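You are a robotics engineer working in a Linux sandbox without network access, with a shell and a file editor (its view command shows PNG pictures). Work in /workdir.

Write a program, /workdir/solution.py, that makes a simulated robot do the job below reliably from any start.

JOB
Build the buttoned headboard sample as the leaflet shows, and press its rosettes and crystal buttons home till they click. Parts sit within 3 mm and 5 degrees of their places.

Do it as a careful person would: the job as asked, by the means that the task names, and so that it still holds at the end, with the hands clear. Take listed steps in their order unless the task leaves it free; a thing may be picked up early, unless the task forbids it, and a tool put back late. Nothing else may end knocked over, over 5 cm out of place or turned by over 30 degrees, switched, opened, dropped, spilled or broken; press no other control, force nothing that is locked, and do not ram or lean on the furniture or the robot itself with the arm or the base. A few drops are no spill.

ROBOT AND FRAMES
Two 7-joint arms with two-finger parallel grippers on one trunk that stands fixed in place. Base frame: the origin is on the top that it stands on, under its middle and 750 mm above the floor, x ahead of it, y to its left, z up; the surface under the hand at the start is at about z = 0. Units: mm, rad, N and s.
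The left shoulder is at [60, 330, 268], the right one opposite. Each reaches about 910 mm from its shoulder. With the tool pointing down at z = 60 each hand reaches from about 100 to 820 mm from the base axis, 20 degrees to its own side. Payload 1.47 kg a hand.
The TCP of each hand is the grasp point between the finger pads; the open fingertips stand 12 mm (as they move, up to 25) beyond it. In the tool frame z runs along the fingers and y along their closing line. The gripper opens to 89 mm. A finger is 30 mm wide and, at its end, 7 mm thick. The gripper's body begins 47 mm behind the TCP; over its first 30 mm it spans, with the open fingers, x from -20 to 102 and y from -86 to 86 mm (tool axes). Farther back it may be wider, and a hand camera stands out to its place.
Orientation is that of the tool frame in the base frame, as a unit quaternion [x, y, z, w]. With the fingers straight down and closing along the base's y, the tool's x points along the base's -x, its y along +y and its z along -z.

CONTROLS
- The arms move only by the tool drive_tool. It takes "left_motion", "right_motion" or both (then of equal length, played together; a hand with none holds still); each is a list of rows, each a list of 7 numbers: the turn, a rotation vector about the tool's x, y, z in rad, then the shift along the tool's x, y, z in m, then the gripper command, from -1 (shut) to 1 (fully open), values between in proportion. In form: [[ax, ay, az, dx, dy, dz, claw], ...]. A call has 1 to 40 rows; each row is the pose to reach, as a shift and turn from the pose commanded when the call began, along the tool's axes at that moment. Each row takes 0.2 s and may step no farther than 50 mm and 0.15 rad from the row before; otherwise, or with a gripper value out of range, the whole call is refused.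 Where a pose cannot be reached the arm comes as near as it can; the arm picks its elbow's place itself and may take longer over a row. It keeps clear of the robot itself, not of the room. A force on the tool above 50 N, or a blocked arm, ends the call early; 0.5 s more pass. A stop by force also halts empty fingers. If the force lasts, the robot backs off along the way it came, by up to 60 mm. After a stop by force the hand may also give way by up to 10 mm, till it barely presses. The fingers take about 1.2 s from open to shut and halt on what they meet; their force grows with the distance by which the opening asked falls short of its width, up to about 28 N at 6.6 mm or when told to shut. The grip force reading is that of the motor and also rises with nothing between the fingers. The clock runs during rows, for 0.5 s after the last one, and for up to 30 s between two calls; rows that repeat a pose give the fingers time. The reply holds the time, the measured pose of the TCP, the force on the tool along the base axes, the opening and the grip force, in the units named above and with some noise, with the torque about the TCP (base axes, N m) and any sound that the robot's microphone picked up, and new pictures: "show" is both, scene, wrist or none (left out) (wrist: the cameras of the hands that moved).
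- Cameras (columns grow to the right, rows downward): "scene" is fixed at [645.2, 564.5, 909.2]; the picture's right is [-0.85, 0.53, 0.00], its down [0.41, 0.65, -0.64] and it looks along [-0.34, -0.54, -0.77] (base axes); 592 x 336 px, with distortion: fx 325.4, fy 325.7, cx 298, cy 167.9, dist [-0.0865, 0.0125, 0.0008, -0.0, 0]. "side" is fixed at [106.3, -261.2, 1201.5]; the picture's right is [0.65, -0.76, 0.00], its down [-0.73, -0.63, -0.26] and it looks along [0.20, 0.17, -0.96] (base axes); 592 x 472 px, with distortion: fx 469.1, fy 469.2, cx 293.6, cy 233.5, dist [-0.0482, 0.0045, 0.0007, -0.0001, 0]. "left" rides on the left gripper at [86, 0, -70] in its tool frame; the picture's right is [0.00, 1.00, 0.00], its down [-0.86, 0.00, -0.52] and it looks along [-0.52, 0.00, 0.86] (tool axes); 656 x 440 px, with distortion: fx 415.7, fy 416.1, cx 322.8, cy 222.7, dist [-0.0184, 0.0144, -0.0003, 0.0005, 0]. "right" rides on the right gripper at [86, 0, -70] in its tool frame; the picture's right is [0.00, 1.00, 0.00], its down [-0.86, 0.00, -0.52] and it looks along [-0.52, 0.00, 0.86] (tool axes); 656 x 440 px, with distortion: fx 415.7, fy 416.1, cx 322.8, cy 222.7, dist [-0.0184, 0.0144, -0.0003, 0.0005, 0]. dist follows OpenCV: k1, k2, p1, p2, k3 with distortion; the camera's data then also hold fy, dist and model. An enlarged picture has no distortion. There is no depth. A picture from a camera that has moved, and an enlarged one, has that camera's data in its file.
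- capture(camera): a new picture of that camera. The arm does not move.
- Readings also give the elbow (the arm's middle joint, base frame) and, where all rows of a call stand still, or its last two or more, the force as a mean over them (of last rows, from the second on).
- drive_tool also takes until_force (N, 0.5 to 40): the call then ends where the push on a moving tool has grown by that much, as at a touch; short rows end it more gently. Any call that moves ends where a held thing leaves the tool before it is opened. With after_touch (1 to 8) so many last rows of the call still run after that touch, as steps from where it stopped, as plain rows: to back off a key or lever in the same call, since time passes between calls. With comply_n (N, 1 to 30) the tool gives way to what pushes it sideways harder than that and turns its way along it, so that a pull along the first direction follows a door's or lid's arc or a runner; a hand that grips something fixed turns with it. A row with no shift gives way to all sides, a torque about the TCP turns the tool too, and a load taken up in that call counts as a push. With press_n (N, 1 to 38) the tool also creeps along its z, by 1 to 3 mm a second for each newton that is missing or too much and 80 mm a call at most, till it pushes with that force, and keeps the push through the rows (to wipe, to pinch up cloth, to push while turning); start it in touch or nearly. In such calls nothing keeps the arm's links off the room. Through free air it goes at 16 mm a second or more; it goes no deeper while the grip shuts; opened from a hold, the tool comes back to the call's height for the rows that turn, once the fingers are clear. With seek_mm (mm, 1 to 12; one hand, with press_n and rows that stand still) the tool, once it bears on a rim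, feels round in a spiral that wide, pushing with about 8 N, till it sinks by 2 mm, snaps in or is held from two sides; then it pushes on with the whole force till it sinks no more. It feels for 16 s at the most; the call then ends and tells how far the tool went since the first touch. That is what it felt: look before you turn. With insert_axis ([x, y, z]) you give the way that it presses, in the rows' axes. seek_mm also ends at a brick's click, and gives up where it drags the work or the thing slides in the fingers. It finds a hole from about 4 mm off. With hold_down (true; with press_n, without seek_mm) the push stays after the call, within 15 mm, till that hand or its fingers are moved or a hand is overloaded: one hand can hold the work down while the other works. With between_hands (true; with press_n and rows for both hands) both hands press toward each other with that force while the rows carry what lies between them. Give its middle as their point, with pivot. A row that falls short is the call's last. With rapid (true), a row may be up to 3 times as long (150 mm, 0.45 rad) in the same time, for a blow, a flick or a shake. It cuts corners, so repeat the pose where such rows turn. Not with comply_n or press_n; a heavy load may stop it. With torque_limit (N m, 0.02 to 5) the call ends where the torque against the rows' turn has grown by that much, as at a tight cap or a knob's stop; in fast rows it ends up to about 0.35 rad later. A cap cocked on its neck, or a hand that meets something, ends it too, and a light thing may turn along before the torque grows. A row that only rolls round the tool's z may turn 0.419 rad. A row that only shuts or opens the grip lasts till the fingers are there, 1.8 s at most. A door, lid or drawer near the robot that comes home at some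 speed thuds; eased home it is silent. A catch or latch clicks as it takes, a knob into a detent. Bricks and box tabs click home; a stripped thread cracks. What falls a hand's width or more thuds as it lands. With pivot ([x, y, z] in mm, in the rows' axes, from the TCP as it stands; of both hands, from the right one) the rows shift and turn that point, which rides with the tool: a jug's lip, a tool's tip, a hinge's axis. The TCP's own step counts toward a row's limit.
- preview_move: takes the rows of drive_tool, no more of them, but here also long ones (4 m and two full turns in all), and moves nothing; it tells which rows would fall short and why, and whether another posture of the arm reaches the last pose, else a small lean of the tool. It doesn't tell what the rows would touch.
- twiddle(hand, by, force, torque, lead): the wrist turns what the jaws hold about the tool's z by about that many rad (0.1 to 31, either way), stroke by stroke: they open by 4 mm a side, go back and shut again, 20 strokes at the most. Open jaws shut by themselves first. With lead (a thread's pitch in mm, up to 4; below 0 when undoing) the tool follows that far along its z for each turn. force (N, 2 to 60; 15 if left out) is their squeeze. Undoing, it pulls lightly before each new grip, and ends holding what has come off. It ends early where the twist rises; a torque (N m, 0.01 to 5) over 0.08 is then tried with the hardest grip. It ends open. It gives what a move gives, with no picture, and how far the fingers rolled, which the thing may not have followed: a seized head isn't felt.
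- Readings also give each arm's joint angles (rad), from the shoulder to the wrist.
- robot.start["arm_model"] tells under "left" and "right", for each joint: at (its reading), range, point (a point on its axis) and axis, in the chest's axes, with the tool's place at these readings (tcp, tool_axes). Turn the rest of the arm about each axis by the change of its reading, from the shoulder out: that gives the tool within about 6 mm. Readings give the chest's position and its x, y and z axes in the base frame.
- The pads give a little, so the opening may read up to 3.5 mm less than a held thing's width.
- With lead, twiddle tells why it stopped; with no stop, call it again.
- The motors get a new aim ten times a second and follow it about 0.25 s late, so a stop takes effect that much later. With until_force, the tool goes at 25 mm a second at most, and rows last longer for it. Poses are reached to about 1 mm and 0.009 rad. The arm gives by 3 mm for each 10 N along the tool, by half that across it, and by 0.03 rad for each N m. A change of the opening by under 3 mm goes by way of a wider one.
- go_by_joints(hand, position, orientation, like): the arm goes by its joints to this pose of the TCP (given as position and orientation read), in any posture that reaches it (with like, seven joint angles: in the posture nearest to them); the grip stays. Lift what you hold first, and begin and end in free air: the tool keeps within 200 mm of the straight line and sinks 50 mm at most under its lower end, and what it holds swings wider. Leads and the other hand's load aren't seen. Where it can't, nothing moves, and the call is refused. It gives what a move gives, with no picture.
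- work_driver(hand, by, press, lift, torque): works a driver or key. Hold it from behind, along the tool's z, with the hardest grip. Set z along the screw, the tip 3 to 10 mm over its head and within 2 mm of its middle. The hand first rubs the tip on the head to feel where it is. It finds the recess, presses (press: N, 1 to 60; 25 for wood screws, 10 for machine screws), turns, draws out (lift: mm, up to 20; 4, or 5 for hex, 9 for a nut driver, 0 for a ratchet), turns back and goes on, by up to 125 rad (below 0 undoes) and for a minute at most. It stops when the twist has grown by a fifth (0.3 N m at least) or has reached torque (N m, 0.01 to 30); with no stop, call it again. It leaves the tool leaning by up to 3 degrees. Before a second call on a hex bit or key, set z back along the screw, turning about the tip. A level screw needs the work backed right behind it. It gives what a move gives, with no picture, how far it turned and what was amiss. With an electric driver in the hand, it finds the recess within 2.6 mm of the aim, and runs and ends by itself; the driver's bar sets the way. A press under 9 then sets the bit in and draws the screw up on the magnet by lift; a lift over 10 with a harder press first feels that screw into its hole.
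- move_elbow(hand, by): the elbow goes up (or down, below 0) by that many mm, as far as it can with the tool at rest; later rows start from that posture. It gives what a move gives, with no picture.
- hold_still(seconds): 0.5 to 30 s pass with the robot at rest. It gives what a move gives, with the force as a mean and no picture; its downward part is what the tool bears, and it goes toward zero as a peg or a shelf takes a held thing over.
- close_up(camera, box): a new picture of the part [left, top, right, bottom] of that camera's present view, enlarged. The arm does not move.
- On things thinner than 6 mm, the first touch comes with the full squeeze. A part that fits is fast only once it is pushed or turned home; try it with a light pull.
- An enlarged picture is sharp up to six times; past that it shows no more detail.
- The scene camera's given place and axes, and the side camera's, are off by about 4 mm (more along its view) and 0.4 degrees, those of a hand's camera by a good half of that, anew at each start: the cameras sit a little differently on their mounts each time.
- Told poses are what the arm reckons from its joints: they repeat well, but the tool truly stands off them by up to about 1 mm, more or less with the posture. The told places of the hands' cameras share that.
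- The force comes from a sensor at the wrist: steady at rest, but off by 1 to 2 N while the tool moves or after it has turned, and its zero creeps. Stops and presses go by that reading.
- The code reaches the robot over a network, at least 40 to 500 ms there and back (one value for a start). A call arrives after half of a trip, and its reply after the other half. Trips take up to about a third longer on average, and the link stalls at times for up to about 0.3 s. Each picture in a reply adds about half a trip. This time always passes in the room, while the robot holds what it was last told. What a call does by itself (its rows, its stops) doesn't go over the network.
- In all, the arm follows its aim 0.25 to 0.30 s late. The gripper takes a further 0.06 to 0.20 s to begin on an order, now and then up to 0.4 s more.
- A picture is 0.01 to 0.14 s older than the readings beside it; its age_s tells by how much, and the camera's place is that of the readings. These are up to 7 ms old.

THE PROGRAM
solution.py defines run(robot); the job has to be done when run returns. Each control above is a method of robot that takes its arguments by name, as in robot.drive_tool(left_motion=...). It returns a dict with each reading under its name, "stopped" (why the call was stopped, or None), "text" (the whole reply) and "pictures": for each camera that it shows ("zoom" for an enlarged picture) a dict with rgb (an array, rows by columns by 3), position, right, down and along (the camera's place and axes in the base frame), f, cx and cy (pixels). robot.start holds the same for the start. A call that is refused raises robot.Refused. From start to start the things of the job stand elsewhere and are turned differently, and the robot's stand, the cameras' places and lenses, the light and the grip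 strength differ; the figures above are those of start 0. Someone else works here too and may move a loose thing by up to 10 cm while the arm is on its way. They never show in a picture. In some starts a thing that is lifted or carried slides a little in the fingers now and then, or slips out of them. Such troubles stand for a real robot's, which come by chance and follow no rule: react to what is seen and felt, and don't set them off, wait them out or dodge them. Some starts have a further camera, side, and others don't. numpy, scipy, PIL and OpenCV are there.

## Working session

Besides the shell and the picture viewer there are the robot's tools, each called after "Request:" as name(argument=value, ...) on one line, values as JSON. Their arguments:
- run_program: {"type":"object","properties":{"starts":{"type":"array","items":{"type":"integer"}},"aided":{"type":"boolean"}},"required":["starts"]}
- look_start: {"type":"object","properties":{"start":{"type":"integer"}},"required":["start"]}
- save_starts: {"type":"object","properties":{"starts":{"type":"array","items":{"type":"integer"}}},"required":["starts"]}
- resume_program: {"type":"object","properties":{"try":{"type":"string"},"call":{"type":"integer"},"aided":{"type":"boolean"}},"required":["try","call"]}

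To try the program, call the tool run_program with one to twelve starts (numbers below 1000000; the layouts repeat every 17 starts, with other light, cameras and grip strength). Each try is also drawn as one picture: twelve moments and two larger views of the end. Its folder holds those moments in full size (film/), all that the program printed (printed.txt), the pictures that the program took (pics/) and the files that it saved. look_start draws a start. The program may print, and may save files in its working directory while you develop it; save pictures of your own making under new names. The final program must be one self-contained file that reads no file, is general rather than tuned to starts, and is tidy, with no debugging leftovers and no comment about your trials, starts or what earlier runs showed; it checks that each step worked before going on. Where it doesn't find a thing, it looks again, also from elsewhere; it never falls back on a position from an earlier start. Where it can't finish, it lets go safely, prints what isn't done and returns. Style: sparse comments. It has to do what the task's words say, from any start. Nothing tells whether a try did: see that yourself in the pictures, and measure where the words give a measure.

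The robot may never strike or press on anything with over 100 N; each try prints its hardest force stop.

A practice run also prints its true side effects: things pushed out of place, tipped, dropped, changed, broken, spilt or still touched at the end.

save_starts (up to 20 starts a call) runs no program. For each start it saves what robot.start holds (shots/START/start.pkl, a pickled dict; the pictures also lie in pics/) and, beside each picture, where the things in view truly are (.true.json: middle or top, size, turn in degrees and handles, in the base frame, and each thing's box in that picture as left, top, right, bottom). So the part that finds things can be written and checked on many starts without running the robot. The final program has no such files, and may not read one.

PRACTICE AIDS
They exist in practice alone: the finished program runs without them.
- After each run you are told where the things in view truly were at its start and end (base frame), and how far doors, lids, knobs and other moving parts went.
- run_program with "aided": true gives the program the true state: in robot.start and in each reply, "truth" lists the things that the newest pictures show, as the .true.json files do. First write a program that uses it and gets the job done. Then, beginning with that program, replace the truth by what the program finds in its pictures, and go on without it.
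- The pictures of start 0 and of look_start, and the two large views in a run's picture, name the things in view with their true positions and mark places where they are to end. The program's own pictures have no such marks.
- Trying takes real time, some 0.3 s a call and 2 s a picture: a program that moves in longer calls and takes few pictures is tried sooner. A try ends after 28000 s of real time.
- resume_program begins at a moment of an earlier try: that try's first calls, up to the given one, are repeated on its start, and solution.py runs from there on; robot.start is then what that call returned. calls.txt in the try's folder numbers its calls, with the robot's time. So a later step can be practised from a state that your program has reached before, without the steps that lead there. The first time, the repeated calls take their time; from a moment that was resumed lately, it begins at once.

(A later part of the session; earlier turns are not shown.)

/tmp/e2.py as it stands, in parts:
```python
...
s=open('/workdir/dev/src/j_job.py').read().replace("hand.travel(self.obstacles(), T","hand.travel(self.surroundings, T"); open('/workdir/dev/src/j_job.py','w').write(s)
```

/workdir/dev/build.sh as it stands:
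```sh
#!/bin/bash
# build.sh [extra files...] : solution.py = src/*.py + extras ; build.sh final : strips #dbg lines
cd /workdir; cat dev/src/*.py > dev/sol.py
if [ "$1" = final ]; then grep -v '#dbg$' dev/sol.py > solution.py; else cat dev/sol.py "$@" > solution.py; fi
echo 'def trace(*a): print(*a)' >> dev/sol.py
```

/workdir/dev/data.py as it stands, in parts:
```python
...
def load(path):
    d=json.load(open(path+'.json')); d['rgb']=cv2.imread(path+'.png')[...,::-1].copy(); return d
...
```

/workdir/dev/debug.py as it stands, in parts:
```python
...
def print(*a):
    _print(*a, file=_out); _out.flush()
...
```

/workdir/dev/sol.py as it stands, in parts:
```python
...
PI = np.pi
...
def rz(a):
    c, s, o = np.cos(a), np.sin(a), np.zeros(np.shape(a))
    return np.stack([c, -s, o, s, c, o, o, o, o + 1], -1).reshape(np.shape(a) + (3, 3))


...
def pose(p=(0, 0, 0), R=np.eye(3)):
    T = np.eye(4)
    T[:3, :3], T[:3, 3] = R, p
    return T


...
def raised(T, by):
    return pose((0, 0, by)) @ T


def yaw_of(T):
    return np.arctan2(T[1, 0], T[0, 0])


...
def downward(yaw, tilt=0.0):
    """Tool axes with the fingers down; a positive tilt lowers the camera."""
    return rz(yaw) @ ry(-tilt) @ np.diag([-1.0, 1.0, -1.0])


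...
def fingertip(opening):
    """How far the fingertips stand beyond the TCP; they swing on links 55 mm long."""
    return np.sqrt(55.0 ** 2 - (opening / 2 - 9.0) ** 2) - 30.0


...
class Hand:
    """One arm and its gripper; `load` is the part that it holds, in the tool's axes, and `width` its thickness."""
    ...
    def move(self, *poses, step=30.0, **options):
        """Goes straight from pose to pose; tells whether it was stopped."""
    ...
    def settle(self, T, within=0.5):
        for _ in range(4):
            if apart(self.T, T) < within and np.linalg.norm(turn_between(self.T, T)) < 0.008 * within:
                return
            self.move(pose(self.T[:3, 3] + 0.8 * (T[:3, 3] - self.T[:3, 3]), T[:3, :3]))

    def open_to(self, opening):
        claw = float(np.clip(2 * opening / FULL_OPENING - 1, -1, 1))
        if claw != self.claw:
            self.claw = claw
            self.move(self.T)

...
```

```bash
cd /workdir; for s in 0 14 16; do echo "=== $s"; awk '/FORCED/{f=1} f' runs/035_start$s/trace.txt | grep -E "FORCED|sweep|swept|down|study|suspects|^[a-zA-Z]|pick|snap|STOPPED" | grep -v HEARD | cut -c1-215 | head -70; done
```

```text
=== 0
[216] FORCED lean 1.35 [64.1 94.7 72.1]
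rosette: forced
[228] suspects rosette [(array([551.1,  12.8,  27. ]), 0.75), (array([ 557.1, -113.2,   27. ]), 0.48), (array([ 557.1, -152.2,   27. ]), 0.46), (array([ 554.1, -188.2,   27. ]), 0.44)]
[237] study rosette [545.1  15.8  27. ] 0.75 -> [546.8  17.4  27.6] lean 0.01 low 18.5 score 0.72 True 4
[237] pick left rosette [367.2 300.    9. ] cost 0.4 tilt 0.00 lean 0.00 28.0 44.0 [ 0.1 -0.5 -0.   2.7 -0.   0.9  1.7]
[261] press height 0.2 True ['snap']
[263] pick left rosette [449.9 320.4   9. ] cost 0.5 tilt 0.00 lean 0.00 28.0 44.0 [-0.1 -0.2  0.1  2.4  0.   0.9  1.6]
[280] FORCED flat [68.5 97.6 44.9]
rosette: forced
[292] suspects rosette [(array([ 558.6, -170.3,    9. ]), 0.46), (array([ 555.6, -107.3,   27. ]), 0.43), (array([552.6,  -8.3,  27. ]), 0.43), (array([537.6,  -2.3,  45. ]), 0.42)]
[301] study rosette [ 543.6 -179.3   27. ] 0.51 -> [ 545.6 -200.8   36.9] lean 2.01 low 22.6 score 0.16 True 4
[309] study rosette [ 552.6 -110.3   45. ] 0.35 -> [566.4 -90.   44.2] lean 1.58 low 30.2 score 0.24 True 4
[317] study rosette [534.6   6.7  45. ] 0.53 -> [544.4  13.2  44.5] lean 0.24 low 32.4 score 0.71 True 4
[317] pick right rosette [544.4  13.2  44.5] cost 0.5 tilt 0.24 lean 0.24 28.0 44.0 [ 0.6  0.3 -0.1  1.9  0.2  0.7  1.5]
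[348] press height 0.3 True ['snap']
[350] pick left rosette [222.  374.4   9. ] cost 2.3 tilt 0.30 lean 0.00 28.0 44.0 [-0.2 -0.7  0.   2.8 -0.1  1.3 -0.2]
[371] FORCED lean 1.35 [64.3 93.7 72.1]
rosette: forced
[383] suspects rosette [(array([530.5,  -9.2,  27. ]), 0.69), (array([ 557.5, -114.2,   27. ]), 0.48), (array([ 557.5, -165.2,   27. ]), 0.48), (array([455.5,  26.8,   9. ]), 0.44)]
[392] study rosette [530.5  -9.2  27. ] 0.64 -> [532.8  -7.   27.5] lean 0.01 low 18.4 score 0.74 True 4
[392] pick right rosette [532.8  -7.   27.5] cost 1.3 tilt 0.00 lean 0.00 28.0 44.0 [ 0.5  0.4  0.1  1.7 -0.   1.   0.1]
[420] press height 0.4 True ['snap']
[422] sweep left [546.8  17.4  27.6] [0. 0. 1.] [541.8  17.4  54.9] [-52. -30.   0.] drags 0
[427] down [541.8  16.7  60.3] True [-0.5  0.5  0.8]
[428] swept [489.6 -13.6  58.6] False [ 0.4 -0.1 -0.1]
[440] suspects rosette [(array([548.6,  16.4,  27. ]), 0.79), (array([ 455.6, -193.6,   27. ]), 0.46), (array([404.6,  22.4,  27. ]), 0.45), (array([ 563.6, -109.6,    9. ]), 0.44)]
[449] study rosette [542.6  13.4  27. ] 0.74 -> [545.5  16.   27.5] lean 0.00 low 18.5 score 0.74 True 4
[449] sweep right [545.5  16.   27.5] [0. 0. 1.] [540.7  17.3  54.8] [-27.8 -28.8   0. ] drags 0
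[453] down [540.8  17.8  60.4] True [-0.2 -0.2  0.6]
[454] swept [512.3 -11.6  59.1] False [-0.2  0.   0.2]
[466] suspects rosette [(array([544.1,  14.1,  27. ]), 0.77), (array([ 556.1, -180.9,   27. ]), 0.48), (array([448.1,  26.1,   9. ]), 0.46), (array([ 556.1, -141.9,   27. ]), 0.45)]
[475] study rosette [544.1  14.1  27. ] 0.76 -> [545.1  15.5  27.3] lean 0.00 low 18.3 score 0.73 True 4
rosette: no hand gets at a rosette
[486] suspects rosette [(array([542.1,  15.5,  27. ]), 0.78), (array([ 557.1, -182.5,   27. ]), 0.48), (array([ 557.1, -110.5,   27. ]), 0.45), (array([ 557.1, -155.5,   27. ]), 0.45)]
[495] study rosette [545.1  15.5  27. ] 0.73 -> [545.1  15.6  27.5] lean 0.00 low 18.5 score 0.73 True 4
rosette: no hand gets at a rosette
[506] suspects rosette [(array([545.1,  15.6,  27. ]), 0.77), (array([ 557.1, -176.4,   27. ]), 0.48), (array([ 557.1, -110.4,   27. ]), 0.45), (array([554.1, -26.4,  27. ]), 0.38)]
[515] study rosette [545.1  12.6  27. ] 0.72 -> [545.1  15.6  27.4] lean 0.00 low 18.4 score 0.73 True 4
rosette: no hand gets at a rosette
[526] suspects rosette [(array([542.1,  15.6,  27. ]), 0.78), (array([ 554.1, -188.4,   27. ]), 0.48), (array([ 557.1, -116.4,   27. ]), 0.45), (array([ 410.1, -188.4,   27. ]), 0.4)]
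[535] study rosette [545.1  15.6  27. ] 0.74 -> [545.1  15.5  27.5] lean 0.00 low 18.4 score 0.73 True 4
Stopped: no hand gets at a rosette.
Not seated: 1 x rosette, 2 x pink pad, 2 x teal pad, 8 x button
cpu 289
=== 14
[214] FORCED flat [-67.8  97.8  43.6]
rosette: forced
[224] suspects rosette [(array([372.1,  87. ,  27. ]), 0.84), (array([513.1, 105. ,  27. ]), 0.53), (array([537.1, -99. ,  27. ]), 0.44), (array([540.1, -18. ,   9. ]), 0.4)]
[233] study rosette [369.1  87.   27. ] 0.82 -> [369.2  86.3  27.2] lean 0.00 low 18.2 score 0.66 True 4
[233] pick left rosette [645.1 335.6   9. ] cost 0.1 tilt 0.00 lean 0.00 28.0 44.0 [-0.   0.4  0.   1.6 -0.   1.1  1.6]
[264] press height 0.7 True ['snap']
[266] pick left rosette [411.7 452.4   9. ] cost 0.5 tilt 0.00 lean 0.00 28.0 44.0 [-0.2 -0.2 -0.1  2.5 -0.   0.9  2. ]
[285] FORCED lean 1.20 [-64.2  93.8  72.1]
rosette: forced
[297] suspects rosette [(array([520. , 119.7,   9. ]), 0.58), (array([535. , -99.3,  27. ]), 0.45), (array([ 421. , -120.3,   27. ]), 0.44), (array([556. , -42.3,   9. ]), 0.41)]
[306] study rosette [511.  107.7  27. ] 0.40 -> [501.  108.   31.4] lean 1.10 low 14.9 score 0.16 True 4
[314] study rosette [529.  -90.3  27. ] 0.51 -> [533.8 -73.2  53.5] lean 1.96 low 39.0 score 0.18 True 4
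[322] study rosette [ 394.  -117.3   27. ] 0.22 -> [ 393.6 -105.2   39.2] lean 2.17 low 25.1 score 0.18 True 4
[330] study rosette [382.  104.7   9. ] 0.34 -> [389.8  84.2  16.4] lean 0.41 low 2.6 score 0.22 True 4
[377] suspects rosette [(array([305. , -47.3,   9. ]), 0.38), (array([305. , -80.3,   9. ]), 0.37), (array([ 398. , -122.3,   27. ]), 0.37), (array([455. , 636.7,   9. ]), 0.35)]
[386] study rosette [308.  -47.3   9. ] 0.29 -> [330.8 -68.6  32.3] lean 2.01 low 17.9 score 0.24 True 4
[394] study rosette [308.  -80.3   9. ] 0.38 -> [304.7 -81.2 -13.7] lean 1.60 low -27.7 score 0.34 True 4
[402] study rosette [ 398.  -122.3   27. ] 0.37 -> [ 395.6 -130.2   39.4] lean 1.07 low 22.9 score 0.17 True 4
[402] pick left rosette [469.2 460.    9. ] cost 0.7 tilt 0.00 lean 0.00 28.0 44.0 [-0.5 -0.   0.1  2.3  0.   0.9  1.5]
[430] press height 0.4 True ['snap']
[432] sweep left [369.2  86.3  27.2] [ 0. -0.  1.] [374.2  86.3  54.5] [ 30.6 -25.7   0. ] drags 0
[435] down [374.3  86.1  77.6] True [0.2 0.2 0.8]
[436] swept [404.8  59.9  75.5] False [-0.1  0.  -0.2]
[446] suspects rosette [(array([366.8,  86.9,  45. ]), 0.68), (array([393.8,  77.9,   9. ]), 0.64), (array([537.8, -96.1,  27. ]), 0.51), (array([ 438.8, -120.1,   27. ]), 0.47)]
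[455] study rosette [366.8  86.9  27. ] 0.71 -> [369.1  86.3  27.1] lean 0.01 low 17.9 score 0.57 True 4
[455] sweep right [369.1  86.3  27.1] [ 0. -0.  1.] [374.1  86.3  54.4] [ 32.4 -23.5   0. ] drags 0
[460] down [374.7  86.9  66.5] True [0.  0.4 0.7]
[461] swept [407.3  65.4  70.8] False [-0.6  1.   8.8]
[474] suspects rosette [(array([369.3,  83.4,  27. ]), 0.75), (array([468.3,  59.4,   9. ]), 0.65), (array([402.3,  62.4,  27. ]), 0.55), (array([513.3, 104.4,  27. ]), 0.49)]
[483] study rosette [369.3  86.4  27. ] 0.75 -> [369.1  86.8  27.3] lean 0.00 low 18.2 score 0.71 True 4
rosette: no hand gets at a rosette
[492] suspects rosette [(array([369.1,  83.8,  27. ]), 0.76), (array([402.1,  62.8,  27. ]), 0.65), (array([522.1,  92.8,   9. ]), 0.54), (array([471.1,  50.8,   9. ]), 0.54)]
[501] study rosette [369.1  86.8  27. ] 0.75 -> [369.   86.2  27.4] lean 0.01 low 18.3 score 0.66 True 4
rosette: no hand gets at a rosette
[510] suspects rosette [(array([369. ,  83.2,  27. ]), 0.77), (array([402. ,  65.2,  27. ]), 0.63), (array([507. , 113.2,  45. ]), 0.53), (array([471. ,  53.2,   9. ]), 0.49)]
[519] study rosette [369.   86.2  27. ] 0.75 -> [368.9  86.1  27. ] lean 0.00 low 17.9 score 0.68 True 4
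rosette: no hand gets at a rosette
[528] suspects rosette [(array([368.9,  86.1,  27. ]), 0.77), (array([401.9,  62.1,  27. ]), 0.66), (array([521.9,  92.1,   9. ]), 0.54), (array([536.9, -96.9,  27. ]), 0.51)]
[537] study rosette [365.9  86.1  27. ] 0.74 -> [369.1  86.2  27.2] lean 0.00 low 18.2 score 0.68 True 4
Stopped: no hand gets at a rosette.
Not seated: 2 x rosette, 2 x pink pad, 2 x teal pad, 8 x button
cpu 337
=== 16
[264] FORCED lean 1.35 [64.4 93.8 72.6]
rosette: forced
[274] suspects rosette [(array([502.9, 182.9,  27. ]), 0.67), (array([298.9,  11.9,  45. ]), 0.51), (array([517.9, 143.9,  27. ]), 0.43), (array([520.9,  80.9,  27. ]), 0.42)]
[283] study rosette [502.9 182.9  27. ] 0.66 -> [499.7 180.6  27.2] lean 0.01 low 18.1 score 0.75 True 4
[283] pick left rosette [282.1 551.3   9. ] cost 0.1 tilt 0.00 lean 0.00 28.0 44.0 [-0.8 -0.5  0.   2.7  0.   0.9  0.8]
[315] press height 0.6 True ['snap']
[317] pick left rosette [409.3 609.4   9. ] cost 0.1 tilt 0.00 lean 0.00 28.0 44.0 [-0.1  0.  -0.5  2.2  0.   0.9  0.9]
[337] FORCED flat [67.9 97.6 44.5]
rosette: forced
[347] suspects rosette [(array([512.2, 189.8,  45. ]), 0.64), (array([311.2, 189.8,  27. ]), 0.44), (array([527.2, 141.8,   9. ]), 0.43), (array([530.2,  78.8,   9. ]), 0.42)]
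[356] study rosette [512.2 192.8  45. ] 0.59 -> [507.1 189.4  43. ] lean 0.33 low 30.0 score 0.74 True 4
[356] pick left rosette [507.1 189.4  43. ] cost 1.5 tilt 0.03 lean 0.33 28.0 44.0 [0.1 0.1 0.2 2.1 0.  0.9 1.1]
[383] press height 0.9 True ['snap']
[385] pick left rosette [415.4 515.4   9. ] cost 0.1 tilt 0.00 lean 0.00 28.0 44.0 [-0.4 -0.1 -0.1  2.4 -0.   0.9  1.1]
[404] FORCED lean 1.35 [-64.8 -95.1  72.7]
rosette: forced
[416] suspects rosette [(array([390.9,  -9. ,  27. ]), 0.62), (array([531.9,   3. ,   9. ]), 0.48), (array([531.9,  27. ,   9. ]), 0.46), (array([531.9,  72. ,   9. ]), 0.46)]
[425] study rosette [384.9  -6.   27. ] 0.59 -> [388.9  -6.8  31.8] lean 1.49 low 17.2 score 0.53 True 4
[425] sweep left [499.7 180.6  27.2] [0. 0. 1.] [499.7 180.6  54.5] [-31.5 -24.6   0. ] drags 0
[430] down [499.5 180.1  60.8] True [-0.4  0.4  0.8]
[431] swept [467.9 155.7  59.4] False [ 0.  -0.1  0. ]
[441] suspects rosette [(array([494.9, 179.7,  27. ]), 0.68), (array([413.9, -24.3,  27. ]), 0.48), (array([494.9, -33.3,   9. ]), 0.47), (array([464.9, -33.3,   9. ]), 0.46)]
[450] study rosette [494.9 179.7  27. ] 0.65 -> [498.9 178.9  27.4] lean 0.00 low 18.4 score 0.77 True 4
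[450] sweep left [388.9  -6.8  31.8] [0.6 0.8 0.1] [362.  -23.6  63.4] [33.9 21.2  0. ]  0
[454] down [362.4 -23.5  62.8] False [-0.1  0.   0. ]
[455] swept [378.2 -14.2  65. ] True [-0.4 -0.2  1. ]
[467] suspects rosette [(array([384. , -12.4,  27. ]), 0.61), (array([414. , 185.6,  45. ]), 0.56), (array([375. , 188.6,   9. ]), 0.55), (array([522. ,  -3.4,   9. ]), 0.5)]
[476] study rosette [387.  -12.4  45. ] 0.59 -> [390.1  -6.6  31.6] lean 1.48 low 17.0 score 0.59 True 4
[476] sweep right [498.9 178.9  27.4] [-0.  0.  1.] [498.9 178.9  54.7] [-32.4 -23.5   0. ] drags 0
[480] down [499.7 179.8  59.6] True [-0.1 -0.3  0.4]
[481] swept [467.5 156.6  57.5] False [-0.1  0.2 -0.1]
[491] suspects rosette [(array([494.5, 177.6,  27. ]), 0.7), (array([377.5, -23.4,  27. ]), 0.5), (array([497.5, -35.4,   9. ]), 0.47), (array([467.5, -32.4,   9. ]), 0.47)]
[500] study rosette [494.5 180.6  27. ] 0.64 -> [497.9 178.1  27.4] lean 0.00 low 18.4 score 0.78 True 4
[500] sweep right [390.1  -6.6  31.6] [0.6 0.8 0.1] [363.3 -23.4  63.2] [33.9 21.2  0. ]  0
[505] down [363.6 -23.   62.4] False [0.  0.1 0.2]
[506] swept [384.1  -9.7  64.7] True [ 0.1  0.  -0.1]
[519] suspects rosette [(array([407.9,  19. ,  27. ]), 0.56), (array([521.9,  -2. ,   9. ]), 0.56), (array([518.9, 181. ,  27. ]), 0.52), (array([518.9, 142. ,  27. ]), 0.5)]
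[528] study rosette [407.9  16.   27. ] 0.53 -> [406.   11.1  27.7] lean 2.81 low 18.6 score 0.74 True 4
[528] pick right rosette [406.   11.1  27.7] cost 8.8 tilt 0.11 lean 2.81 28 44 [ 2.1  0.2 -1.4  2.2  0.3  0.8  2.9]
[542] set down rosette [ 539.1 -221.7   49.7] lean 1.57 slant 1.15
[556] suspects rosette [(array([ 539.1, -224.7,    9. ]), 0.97), (array([509.1, -23.7,  45. ]), 0.5), (array([356.1, -20.7,   9. ]), 0.36)]
[565] study rosette [ 539.1 -224.7    9. ] 0.98 -> [ 538.1 -222.7   13.7] lean 1.47 low -1.1 score 0.64 True 4
[566] pick right rosette [ 538.1 -222.7   13.7] cost 1.9 tilt 0.42 lean 1.47 28 44 [ 0.1  0.1  0.3  2.2 -0.6  0.9  1.8]
[579] set down rosette [ 464.6 -222.4   46. ] lean 0.45 slant 0.65
[593] suspects rosette [(array([ 464.6, -225.4,    9. ]), 0.99), (array([506.6, -21.4,  45. ]), 0.41), (array([305.6, -30.4,   9. ]), 0.35), (array([371.6, -21.4,  45. ]), 0.33)]
[602] study rosette [ 467.6 -225.4    9. ] 1.00 -> [ 466.2 -225.1    9.3] lean 0.01 low 0.1 score 0.78 True 4
[603] pick right rosette [ 466.2 -225.1    9.3] cost 0.1 tilt 0.00 lean 0.00 28.0 44.0 [ 0.6 -0.1 -0.3  2.3 -0.   0.9 -1.2]
[630] press height -0.3 True ['snap']
[632] sweep left [497.9 178.1  27.4] [-0.  0.  1.] [447.2 147.2  43. ] [ 36.  -17.5   0. ]  85
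[637] down [447.5 147.8  43.2] False [ 0.  -0.3 -0.1]
[638] swept [461.3 140.2  43.4] True [-0.1 -0.1  0.2]
[648] suspects rosette [(array([512. , 174.1,  27. ]), 0.73), (array([308. , 189.1,  27. ]), 0.49), (array([308. , 156.1,  27. ]), 0.46), (array([536. ,  45.1,   9. ]), 0.45)]
[657] study rosette [506.  174.1  27. ] 0.67 -> [509.4 172.9  27.3] lean 0.01 low 18.2 score 0.75 True 4
[657] sweep left [509.4 172.9  27.3] [0. 0. 1.] [470.5 125.   42.9] [-13.7  37.6   0. ]  85
[661] down [470.7 125.2  42.7] False [0.2 0.1 0. ]
[662] swept [462.  146.2  43.9] True [-0.6 -2.1  0.2]
[672] suspects rosette [(array([509.9, 185.2,  27. ]), 0.76), (array([305.9, 179.2,   9. ]), 0.48), (array([305.9,  92.2,   9. ]), 0.46), (array([305.9, 143.2,   9. ]), 0.45)]
[681] study rosette [506.9 185.2  27. ] 0.72 -> [506.7 183.4  27.4] lean 0.01 low 18.2 score 0.77 True 4
[681] sweep left [506.7 183.4  27.4] [0. 0. 1.] [505.9 151.3  53.6] [-2.8 39.9  0. ]  0
[685] down [506.1 151.7  53. ] False [-0.1  0.  -0.1]
[686] swept [505.  169.7  53.8] True [ 0.2  0.1 -0.2]
[696] suspects rosette [(array([508.8, 189.8,  27. ]), 0.75), (array([517.8, 150.8,  27. ]), 0.46), (array([535.8,  15.8,   9. ]), 0.44), (array([523.8,  72.8,  27. ]), 0.41)]
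[705] study rosette [505.8 189.8  27. ] 0.74 -> [506.6 190.6  27.1] lean 0.01 low 18.0 score 0.73 True 4
rosette: no hand gets at a rosette
[714] suspects rosette [(array([509.6, 187.6,  27. ]), 0.76), (array([302.6,   7.6,   9. ]), 0.57), (array([302.6,  52.6,   9. ]), 0.49), (array([302.6, 169.6,   9. ]), 0.48)]
[723] study rosette [506.6 187.6  27. ] 0.72 -> [506.6 190.4  27.4] lean 0.01 low 18.3 score 0.72 True 4
rosette: no hand gets at a rosette
[732] suspects rosette [(array([509.6, 187.4,  27. ]), 0.77), (array([302.6,  19.4,   9. ]), 0.56), (array([302.6, 172.4,   9. ]), 0.49), (array([302.6,  94.4,   9. ]), 0.49)]
[741] study rosette [503.6 190.4  27. ] 0.74 -> [506.5 190.4  27.1] lean 0.01 low 17.9 score 0.70 True 4
rosette: no hand gets at a rosette
```

```bash
cd /workdir; for s in 4 6 8; do echo "=== $s"; awk '/FORCED/{f=1} f' runs/035_start$s/trace.txt | grep -E "FORCED|sweep|swept|down|study.*score 0\.[4-9]|^[a-zA-Z]|pick|snap|STOPPED" | grep -v HEARD | cut -c1-150 | head -48; done; sed -n 420,429p runs/035_start0/calls.txt
```

```text
=== 4
[217] FORCED lean 1.35 [63.7 94.8 71.6]
rosette: forced
[236] study rosette [511.4  68.2  27. ] 0.57 -> [513.8  68.5  27.7] lean 2.82 low 18.5 score 0.73 True 4
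[236] pick right rosette [513.8  68.5  27.7] cost 8.4 tilt 0.12 lean 2.82 28 44 [ 0.7  0.6 -0.1  1.4  0.2  1.2  0.9]
[250] set down rosette [ 417.3 -300.1   44.4] lean 1.60 slant 1.16
[273] study rosette [ 414.3 -306.1    9. ] 0.92 -> [ 413.4 -303.6   13.4] lean 1.47 low -1.4 score 0.61 True 4
[274] pick right rosette [ 413.4 -303.6   13.4] cost 5.0 tilt 1.17 lean 1.47 28 44 [ 0.9  0.5  0.1  2.3  2.1 -1.3 -0.3]
[281] STOPPED drive_tool stopped in row 11 (right hand): the arm was blocked (hand on something outside); the commanded pose is now the measured one
rosette: the hand met something on its way to the rosette
[300] study rosette [ 414.1 -306.4    9. ] 0.95 -> [ 413.5 -303.8   13.2] lean 1.48 low -1.5 score 0.56 True 4
[301] pick right rosette [ 413.5 -303.8   13.2] cost 3.0 tilt 0.43 lean 1.48 28 44 [ 0.4 -0.4  0.   2.7 -0.6  0.9 -1.4]
[315] set down rosette [ 392.1 -226.1   48.5] lean 0.41 slant 0.65
[338] study rosette [ 389.1 -229.1    9. ] 0.99 -> [ 391.2 -228.8    9.3] lean 0.00 low 0.2 score 0.74 True 4
[339] pick right rosette [ 391.2 -228.8    9.3] cost 0.0 tilt 0.00 lean 0.00 28.0 44.0 [ 0.2 -0.3  0.   2.6  0.   0.9  2.7]
[366] press height 0.7 True ['snap']
[368] pick right rosette [278.9 272.1   9. ] cost 0.9 tilt 0.00 lean 0.00 28.0 44.0 [ 1.3  0.7 -0.   1.3  0.   1.2 -0.4]
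rosette: the rosette isn't as it was
[399] study rosette [272.9 332.2   9. ] 0.99 -> [274.5 330.    9.8] lean 0.00 low 0.7 score 0.72 True 4
[400] pick left rosette [274.5 330.    9.8] cost 1.2 tilt 0.15 lean 0.00 28.0 44.0 [ 0.1 -0.7 -0.   2.8 -0.1  1.2  2.6]
[418] FORCED flat [-67.7  97.9  43. ]
rosette: forced
[439] study rosette [396.1 111.   27. ] 0.78 -> [396.1 111.5  27.5] lean 0.00 low 18.5 score 0.70 True 4
[439] pick left rosette [446.8 455.    9. ] cost 0.4 tilt 0.00 lean 0.00 28.0 44.0 [-0.3 -0.1  0.   2.4  0.   0.9  1.3]
[467] press height 0.0 True ['snap']
[469] pick left rosette [317.3 528.3   9. ] cost 0.7 tilt 0.00 lean 0.00 28.0 44.0 [-0.8 -0.4  0.2  2.6  0.1  0.9  1.1]
[488] FORCED lean 1.35 [-64.2  94.1  71.6]
rosette: forced
[509] study rosette [390.2  76.9  27. ] 0.68 -> [393.4  78.2  27.3] lean 3.14 low 18.3 score 0.75 True 4
[509] sweep left [396.1 111.5  27.5] [0. 0. 1.] [399.7 108.   54.8] [ 59.5 -53.5   0. ] drags 0
[514] down [399.8 107.9  60.2] True [-0.2  0.1  0.7]
[515] swept [459.6  54.5  58.5] False [-0.4 -0.1 -0.1]
[536] study rosette [396.1 109.   27. ] 0.80 -> [398.  110.3  27.7] lean 0.01 low 18.6 score 0.71 True 4
[536] sweep left [393.4  78.2  27.3] [-0.  0. -1.] [393.4  78.2  54.6] [ 24.6 -31.5   0. ] drags 0
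[541] down [393.7  78.5  60.2] True [ 0.2 -0.1  0.6]
[542] swept [418.1  46.8  57.9] False [-0.1  0.1  0.1]
[563] study rosette [394.1  76.8  27. ] 0.65 -> [395.8  75.3  27.8] lean 2.81 low 18.6 score 0.75 True 4
[563] sweep left [398.  110.3  27.7] [-0. -0.  1.] [408.  110.3  55. ] [ 57.5 -55.6   0. ] drags 0
[568] down [408.4 110.2  60.2] True [-0.2  0.   0.6]
[569] swept [465.5  54.2  58.7] False [-0.2 -0.1 -0.1]
[590] study rosette [401.5 105.2  27. ] 0.73 -> [402.2 106.2  27.9] lean 0.00 low 18.8 score 0.70 True 4
[590] sweep right [395.8  75.3  27.8] [-0.3  0.2 -0.9] [390.9  74.7  59.1] [ 21.2 -33.9   0. ] drags 0
[594] down [391.8  74.4  62.2] True [0.1 0.2 0.3]
[595] swept [412.6  40.6  61.4] False [-0.3 -0.2 -0.3]
[616] study rosette [390.6  74.2  27. ] 0.72 -> [393.1  77.6  27.3] lean 3.14 low 18.3 score 0.75 True 4
rosette: no hand gets at a rosette
[636] study rosette [399.2 109.2  27. ] 0.75 -> [402.1 106.3  27.6] lean 0.00 low 18.6 score 0.73 True 4
rosette: no hand gets at a rosette
[656] study rosette [390.1  74.6  27. ] 0.71 -> [393.4  77.6  27.3] lean 3.14 low 18.2 score 0.74 True 4
=== 6
[248] FORCED flat [68.  97.7 44.7]
rosette: forced
[275] study rosette [542.4  97.8  27. ] 0.69 -> [543.1  98.3  27.2] lean 0.00 low 18.2 score 0.71 True 4
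[275] pick left rosette [597.3 236.2   9. ] cost 0.7 tilt 0.00 lean 0.00 28.0 44.0 [ 0.2  0.3 -0.1  1.8  0.   1.   1.7]
[299] press height 0.0 True ['snap']
[301] pick left rosette [548.7 399.4   9. ] cost 0.1 tilt 0.00 lean 0.00 28.0 44.0 [-0.   0.2 -0.1  2.1  0.   0.9  1.4]
[320] FORCED lean 1.20 [-64.1  95.1  71.6]
rosette: forced
[341] study rosette [424.1 108.6  27. ] 0.69 -> [426.1 107.9  27.6] lean 0.00 low 18.5 score 0.72 True 4
[341] pick right rosette [426.1 107.9  27.6] cost 3.3 tilt 0.00 lean 0.00 28.0 44.0 [ 0.9  0.4 -0.   1.7  0.   1.  -0.5]
[368] press height 0.1 True ['snap']
[370] pick left rosette [237.5 449.6   9. ] cost 1.5 tilt 0.15 lean 0.00 28.0 44.0 [-0.5 -0.7  0.   2.8 -0.1  1.2  2.7]
[392] FORCED flat [-69.2 -97.7  43.1]
rosette: forced
[413] study rosette [394.  -85.9  27. ] 0.77 -> [392.9 -87.6  27.8] lean 0.01 low 18.7 score 0.71 True 4
[413] sweep left [543.1  98.3  27.2] [0. 0. 1.] [538.2  99.6  54.5] [-29.7 -26.8   0. ] drags 0
[419] down [538.5  99.5  60. ] True [-0.6  0.   0.9]
[420] swept [508.3  72.9  58.7] False [ 0.3  0.2 -0.4]
[447] study rosette [540.1  98.6  27. ] 0.70 -> [542.   96.7  27.5] lean 0.00 low 18.5 score 0.71 True 4
[447] sweep left [392.9 -87.6  27.8] [0. 0. 1.] [397.9 -87.6  55.1] [28.8 27.8  0. ] drags 0
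[452] down [397.6 -87.8  60.1] True [-0.3  0.2  0.5]
[453] swept [426.9 -59.6  58.2] False [-0.1  0.  -0.1]
[474] study rosette [394.9 -86.6  27. ] 0.75 -> [394.9 -86.4  27.6] lean 0.01 low 18.5 score 0.72 True 4
[474] sweep right [542.   96.7  27.5] [ 0. -0.  1.] [537.2  98.   54.7] [-31.5 -24.6   0. ] drags 0
[478] down [537.3  98.4  60.2] True [-0.1 -0.4  0.4]
[479] swept [505.4  73.6  58.6] False [-0.1  0.   0.2]
[506] study rosette [540.2  96.3  27. ] 0.69 -> [541.4  96.3  27.4] lean 0.00 low 18.4 score 0.69 True 4
[506] sweep right [394.9 -86.4  27.6] [ 0. -0.  1.] [394.9 -86.4  54.9] [26.8 29.7  0. ] drags 0
[510] down [394.9 -86.7  60.5] True [0.2 0.2 0.4]
[511] swept [422.  -57.2  58.5] False [ 0.  -0.2  0. ]
[533] study rosette [395.  -84.2  27. ] 0.66 -> [400.4 -80.1  27.7] lean 0.00 low 18.6 score 0.72 True 4
[533] sweep left [541.4  96.3  27.4] [ 0. -0.  1.] [509.1  97.   53.7] [39.1 -8.3  0. ]  0
[538] down [508.9  96.9  52.8] False [ 0.3  0.  -0.2]
[539] swept [525.1  93.1  53.2] True [ 0.2 -0.4 -0.1]
[574] study rosette [542.3  95.4  27. ] 0.71 -> [546.9  94.9  27.4] lean 0.00 low 18.3 score 0.69 True 4
[574] sweep left [400.4 -80.1  27.7] [ 0. -0.  1.] [437.6 -30.7  43.3] [ 15.  -37.1   0. ]  85
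[578] down [438.  -30.2  43.2] False [0.  0.1 0.1]
[579] swept [444.8 -44.1  43.6] True [0.6 1.2 0.4]
[600] study rosette [395.6 -84.5  27. ] 0.68 -> [402.9 -82.2  27.7] lean 0.01 low 18.7 score 0.75 True 4
[600] sweep left [402.9 -82.2  27.7] [ 0. -0.  1.] [ 410.1 -133.7   37.4] [-34.6  20.    0. ]  85
[605] down [ 410.3 -133.4   37.8] False [-0.1  0.2 -0.2]
[606] swept [ 395.7 -125.3   38.5] True [ 0.  -0.1 -0.3]
[635] study rosette [391.5 -79.8  27. ] 0.69 -> [391.3 -77.5  27.8] lean 0.01 low 18.7 score 0.70 True 4
[635] sweep left [391.3 -77.5  27.8] [ 0. -0.  1.] [405.8 -48.8  54.1] [-11.  -38.5   0. ]  0
[640] down [405.4 -48.6  54.8] False [ 0.1 -0.2 -0.2]
[641] swept [401.2 -67.2  55.9] True [0.2 0.  1.9]
[662] study rosette [392.7 -83.9  27. ] 0.75 -> [390.8 -86.1  27.8] lean 0.01 low 18.7 score 0.68 True 4
rosette: no hand gets at a rosette
=== 8
[221] FORCED lean 1.35 [63.7 94.4 72.3]
rosette: forced
[242] study rosette [510.5 -12.9  27. ] 0.73 -> [512.7 -11.6  27.8] lean 0.00 low 18.7 score 0.74 True 4
[242] pick right rosette [183.1 193.9   9. ] cost 1.7 tilt 0.00 lean 0.00 28.0 44.0 [ 1.3  0.3  0.1  1.9 -0.   1.  -0.2]
rosette: no free way
[244] pick left rosette [183.1 193.9   9. ] cost 2.0 tilt 0.15 lean 0.00 28.0 44.0 [ 0.9 -0.8 -0.   2.9 -0.   1.2 -0.2]
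[276] press height -0.5 True ['snap']
[278] pick left rosette [ 91.7 160.8   9. ] cost 2.0 tilt 0.30 lean 0.00 28.0 44.0 [ 1.4 -0.7 -0.   2.8  0.   1.3  0.1]
[299] FORCED flat [-68.6 -98.2  44. ]
rosette: forced
[319] study rosette [ 370.7 -201.4   27. ] 0.74 -> [ 370.5 -202.1   27.6] lean 0.00 low 18.6 score 0.68 True 4
[319] pick left rosette [197.3 367.4   9. ] cost 2.7 tilt 0.30 lean 0.00 28.0 44.0 [-0.2 -0.8  0.   2.9 -0.   1.4 -0.2]
rosette: the rosette slipped out
[330] STOPPED drive_tool stopped in row 1 (left hand): the held thing left the tool; the commanded pose is now the measured one
[354] study rosette [198.8 362.3   9. ] 0.99 -> [198.2 363.6  10.3] lean 0.02 low 1.1 score 0.65 True 4
[355] pick left rosette [198.2 363.6  10.3] cost 3.7 tilt 0.30 lean 0.00 28.0 44.0 [-0.3 -0.8  0.   2.9  0.   1.4  0.1]
[388] press height -0.7 True ['snap']
[390] sweep left [512.7 -11.6  27.8] [0. 0. 1.] [512.7 -11.6  55. ] [-31.5 -24.6   0. ] drags 0
[393] down [513.2 -12.2  59.5] True [ 0.  -0.1  0.7]
[394] swept [481.5 -37.   57.4] False [0.1 0.2 0. ]
[415] study rosette [511.5 -13.   27. ] 0.72 -> [511.8 -12.5  27.5] lean 0.00 low 18.5 score 0.71 True 4
[415] sweep right [ 370.5 -202.1   27.6] [0. 0. 1.] [ 375.5 -202.1   54.9] [29.7 26.8  0. ] drags 0
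[419] down [ 375.3 -202.    60.4] True [-0.1  0.   0.5]
[420] swept [ 404.6 -175.1   58.6] False [ 0.  -0.1 -0.1]
[439] study rosette [ 372.6 -199.1   27. ] 0.71 -> [ 376.3 -196.6   27.6] lean 0.01 low 18.5 score 0.73 True 4
[439] sweep right [511.8 -12.5  27.5] [0. 0. 1.] [511.8 -12.5  54.8] [-31.5 -24.6   0. ] drags 0
[443] down [512.  -12.1  60.4] True [0.1 0.  0.5]
[444] swept [480.4 -37.4  58.9] False [ 0.   0.  -0.2]
[465] study rosette [510.4 -10.4  27. ] 0.71 -> [511.  -13.4  27.8] lean 0.01 low 18.7 score 0.75 True 4
[465] sweep left [ 376.3 -196.6   27.6] [0. 0. 1.] [ 376.3 -196.6   54.9] [23.5 32.4  0. ] drags 0
[470] down [ 377.5 -196.7   59.4] True [-0.1  0.3  0.5]
[471] swept [ 400.4 -164.3   57.6] False [-0.3 -0.2  0.1]
[491] study rosette [ 373.4 -200.3   27. ] 0.70 -> [ 377.6 -195.7   27.5] lean 0.01 low 18.4 score 0.70 True 4
[491] sweep left [511.  -13.4  27.8] [0. 0. 1.] [479.  -12.2  54. ] [40.  -1.4  0. ]  0
[495] down [479.  -11.7  53.5] False [-0.4 -0.3  0.1]
[496] swept [493.2 -13.2  53.4] True [-1.1  0.5  0.5]
[517] study rosette [510.2 -11.3  27. ] 0.72 -> [513.3 -13.3  27.5] lean 0.00 low 18.5 score 0.77 True 4
[517] sweep right [ 377.6 -195.7   27.5] [0. 0. 1.] [ 413.1 -144.9   43.1] [ 16.3 -36.5   0. ]  85
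[521] down [ 412.9 -145.    43.3] False [ 0.2  0.1 -0.1]
[522] swept [ 419.5 -157.7   43.1] True [0.1 2.4 0.4]
[541] study rosette [ 375.1 -199.4   27. ] 0.70 -> [ 380.2 -199.2   27.6] lean 0.00 low 18.6 score 0.70 True 4
[541] sweep left [513.3 -13.3  27.5] [0. 0. 1.] [508.5 -45.5  53.8] [-1.4 40.   0. ]  0
[546] down [508.1 -45.4  53.9] False [0.  0.2 0. ]
[547] swept [508.2 -23.3  56.2] True [0.5 0.  1.8]
[568] study rosette [513.1 -12.1  27. ] 0.72 -> [513.6  -8.9  27.4] lean 0.01 low 18.3 score 0.74 True 4
[568] sweep right [ 380.2 -199.2   27.6] [-0. -0.  1.] [ 380.6 -166.8   53.9] [  6.9 -39.4   0. ]  0
[573] down [ 381.1 -166.6   54.2] False [ 0.  -0.2  0.2]
[574] swept [ 384.9 -184.6   54.6] True [-0.1  0.1  0.1]
420 929.2 s drive_tool
421 930.4 s drive_tool
422 934.4 s drive_tool
423 948.2 s drive_tool
424 951.5 s go_by_joints
425 955.0 s go_by_joints
426 956.6 s drive_tool
427 963.6 s drive_tool
428 967.6 s drive_tool
429 972.2 s drive_tool
```

```bash
cd /workdir/dev; cat > x_drag.py <<'EOF'


# dev: how a flat rosette can be drawn out of the frame's corner (resume 035_start0 after the hand is over it)
class _R:
    def __init__(s, r):
        s.r = r; s.Refused = r.Refused; s.start = dict(pickle.load(open('/workdir/shots/0/start.pkl', 'rb'))); s.start.update({k: v for k, v in r.start.items() if k != 'pictures'})
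    def __getattr__(s, n): return getattr(s.r, n)
def _where(robot, hand):
    o = robot.capture(camera=hand.name)
    things = [t for t in o['truth'] if 'rosette' in str(t)]
    return [str(t)[:150] for t in things if abs(t['middle'][2] - 27) < 12 and t['middle'][2] > 20]
def run(robot):
    robot = _R(robot); hand = Hand(robot, 'left', []); hand.claw = -1.0
    _print('at', hand.T[:3, 3], yaw_of(hand.T), hand.opening); _print(_where(robot, hand))
    c = np.array([546.3, 16.6]); yaw = np.radians(1.0); ex, ey = rz(yaw)[:, 0], rz(yaw)[:, 1]
    now = yaw_of(hand.T) + PI; yaw = yaw + round((now - yaw) / (PI / 2)) * PI / 2; R = downward(yaw); _print('yaw', np.degrees(yaw))
    across = -np.abs(R[:, 1]).round(); along = -np.abs(R[:, 0]).round(); _print(across, along)
    for opening, back, depth in EXPERIMENTS:
        hand.move(raised(hand.T, 75 - hand.T[2, 3] + 24)); hand.open_to(opening)
        # `back`: how far behind the rosette's middle the trailing finger's inner face stands
        p = np.array([*c, 30 + fingertip(opening)]) + 4 * along + (opening / 2 - back) * across
        T = pose(p, R); hand.move(raised(T, 25)); hand.settle(raised(T, 15))
        touched = hand.move(T, step=1.5, until_force=3)
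        _print('opening', opening, hand.opening, 'back', back, 'depth', depth, 'touch', touched, hand.T[:3, 3], 'tip %.1f' % (hand.T[2, 3] - fingertip(hand.opening)), hand.force)
        B = raised(hand.T, -depth)
        for k in (0, 2, 4, 7, 10, 15):
            hand.move(*[pose(k * across) @ B] * 3, step=3)
            _print('   ', k, hand.T[:3, 3], hand.force)
        hand.move(raised(hand.T, 60), step=8); w = _where(robot, hand); _print(w)
        c = next(np.array(t['middle'][:2], float) for t in robot.capture(camera='left')['truth'] if 'rosette' in str(t) and 20 < t['middle'][2] < 39)
EXPERIMENTS = [(0, 0, 2.5), (9, 4.5, 1.5), (40, 5, 1.0), (40, 5, 0)]
EOF
cd ..; bash dev/build.sh dev/debug.py dev/x_drag.py; python3 - <<'EOF'
import pickle
r=pickle.load(open('/workdir/runs/035_start0/log.pkl','rb'))[0]
k=sorted(r)[-1]; print(r[k][3][:3])
EOF
```

```text
[{'name': 'plywood backboard', 'centre': [479.0, -83.0, 24.0], 'size': [290.0, 230.0, 47.0], 'yaw': -89.0, 'tilt': 0, 'foot_top_z': [0.0, 47.0]}, {'name': 'short stile', 'centre': [477.0, 47.0, 27.0], 'size': [230.0, 32.0, 18.0], 'yaw': 1.0, 'tilt': 0, 'foot_top_z': [18.0, 36.0]}, {'name': 'long rail', 'centre': [379.0, -83.0, 27.0], 'size': [290.0, 32.0, 18.0], 'yaw': 91.0, 'tilt': 0, 'foot_top_z': [18.0, 36.0]}]
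```

```bash
cd /workdir; md5sum solution.py dev/final_v1.py; cat dev/x_drag.py; wc -l dev/src/*.py dev/final_v1.py
```

```text
2c97158dc650633cac0a321c26dee8bf  solution.py
803a4d29055b444283bcfe7b9468855f  dev/final_v1.py


# dev: how a flat rosette can be drawn out of the frame's corner (resume 035_start0 after the hand is over it)
class _R:
    def __init__(s, r):
        s.r = r; s.Refused = r.Refused; s.start = dict(pickle.load(open('/workdir/shots/0/start.pkl', 'rb'))); s.start.update({k: v for k, v in r.start.items() if k != 'pictures'})
    def __getattr__(s, n): return getattr(s.r, n)
def _where(robot, hand):
    o = robot.capture(camera=hand.name)
    things = [t for t in o['truth'] if 'rosette' in str(t)]
    return [str(t)[:150] for t in things if abs(t['middle'][2] - 27) < 12 and t['middle'][2] > 20]
def run(robot):
    robot = _R(robot); hand = Hand(robot, 'left', []); hand.claw = -1.0
    _print('at', hand.T[:3, 3], yaw_of(hand.T), hand.opening); _print(_where(robot, hand))
    c = np.array([546.3, 16.6]); yaw = np.radians(1.0); ex, ey = rz(yaw)[:, 0], rz(yaw)[:, 1]
    now = yaw_of(hand.T) + PI; yaw = yaw + round((now - yaw) / (PI / 2)) * PI / 2; R = downward(yaw); _print('yaw', np.degrees(yaw))
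    across = -np.abs(R[:, 1]).round(); along = -np.abs(R[:, 0]).round(); _print(across, along)
    for opening, back, depth in EXPERIMENTS:
        hand.move(raised(hand.T, 75 - hand.T[2, 3] + 24)); hand.open_to(opening)
        # `back`: how far behind the rosette's middle the trailing finger's inner face stands
        p = np.array([*c, 30 + fingertip(opening)]) + 4 * along + (opening / 2 - back) * across
        T = pose(p, R); hand.move(raised(T, 25)); hand.settle(raised(T, 15))
        touched = hand.move(T, step=1.5, until_force=3)
        _print('opening', opening, hand.opening, 'back', back, 'depth', depth, 'touch', touched, hand.T[:3, 3], 'tip %.1f' % (hand.T[2, 3] - fingertip(hand.opening)), hand.force)
        B = raised(hand.T, -depth)
        for k in (0, 2, 4, 7, 10, 15):
            hand.move(*[pose(k * across) @ B] * 3, step=3)
            _print('   ', k, hand.T[:3, 3], hand.force)
        hand.move(raised(hand.T, 60), step=8); w = _where(robot, hand); _print(w)
        c = next(np.array(t['middle'][:2], float) for t in robot.capture(camera='left')['truth'] if 'rosette' in str(t) and 20 < t['middle'][2] < 39)
EXPERIMENTS = [(0, 0, 2.5), (9, 4.5, 1.5), (40, 5, 1.0), (40, 5, 0)]
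   128 dev/src/a_geometry.py
   124 dev/src/b_parts.py
    76 dev/src/c_hand_shape.py
   102 dev/src/d_view.py
   201 dev/src/e_fit.py
   265 dev/src/f_find.py
    70 dev/src/g_arm.py
   309 dev/src/h_plan.py
   188 dev/src/i_hand.py
   724 dev/src/j_job.py
  2127 dev/final_v1.py
  4314 total
```

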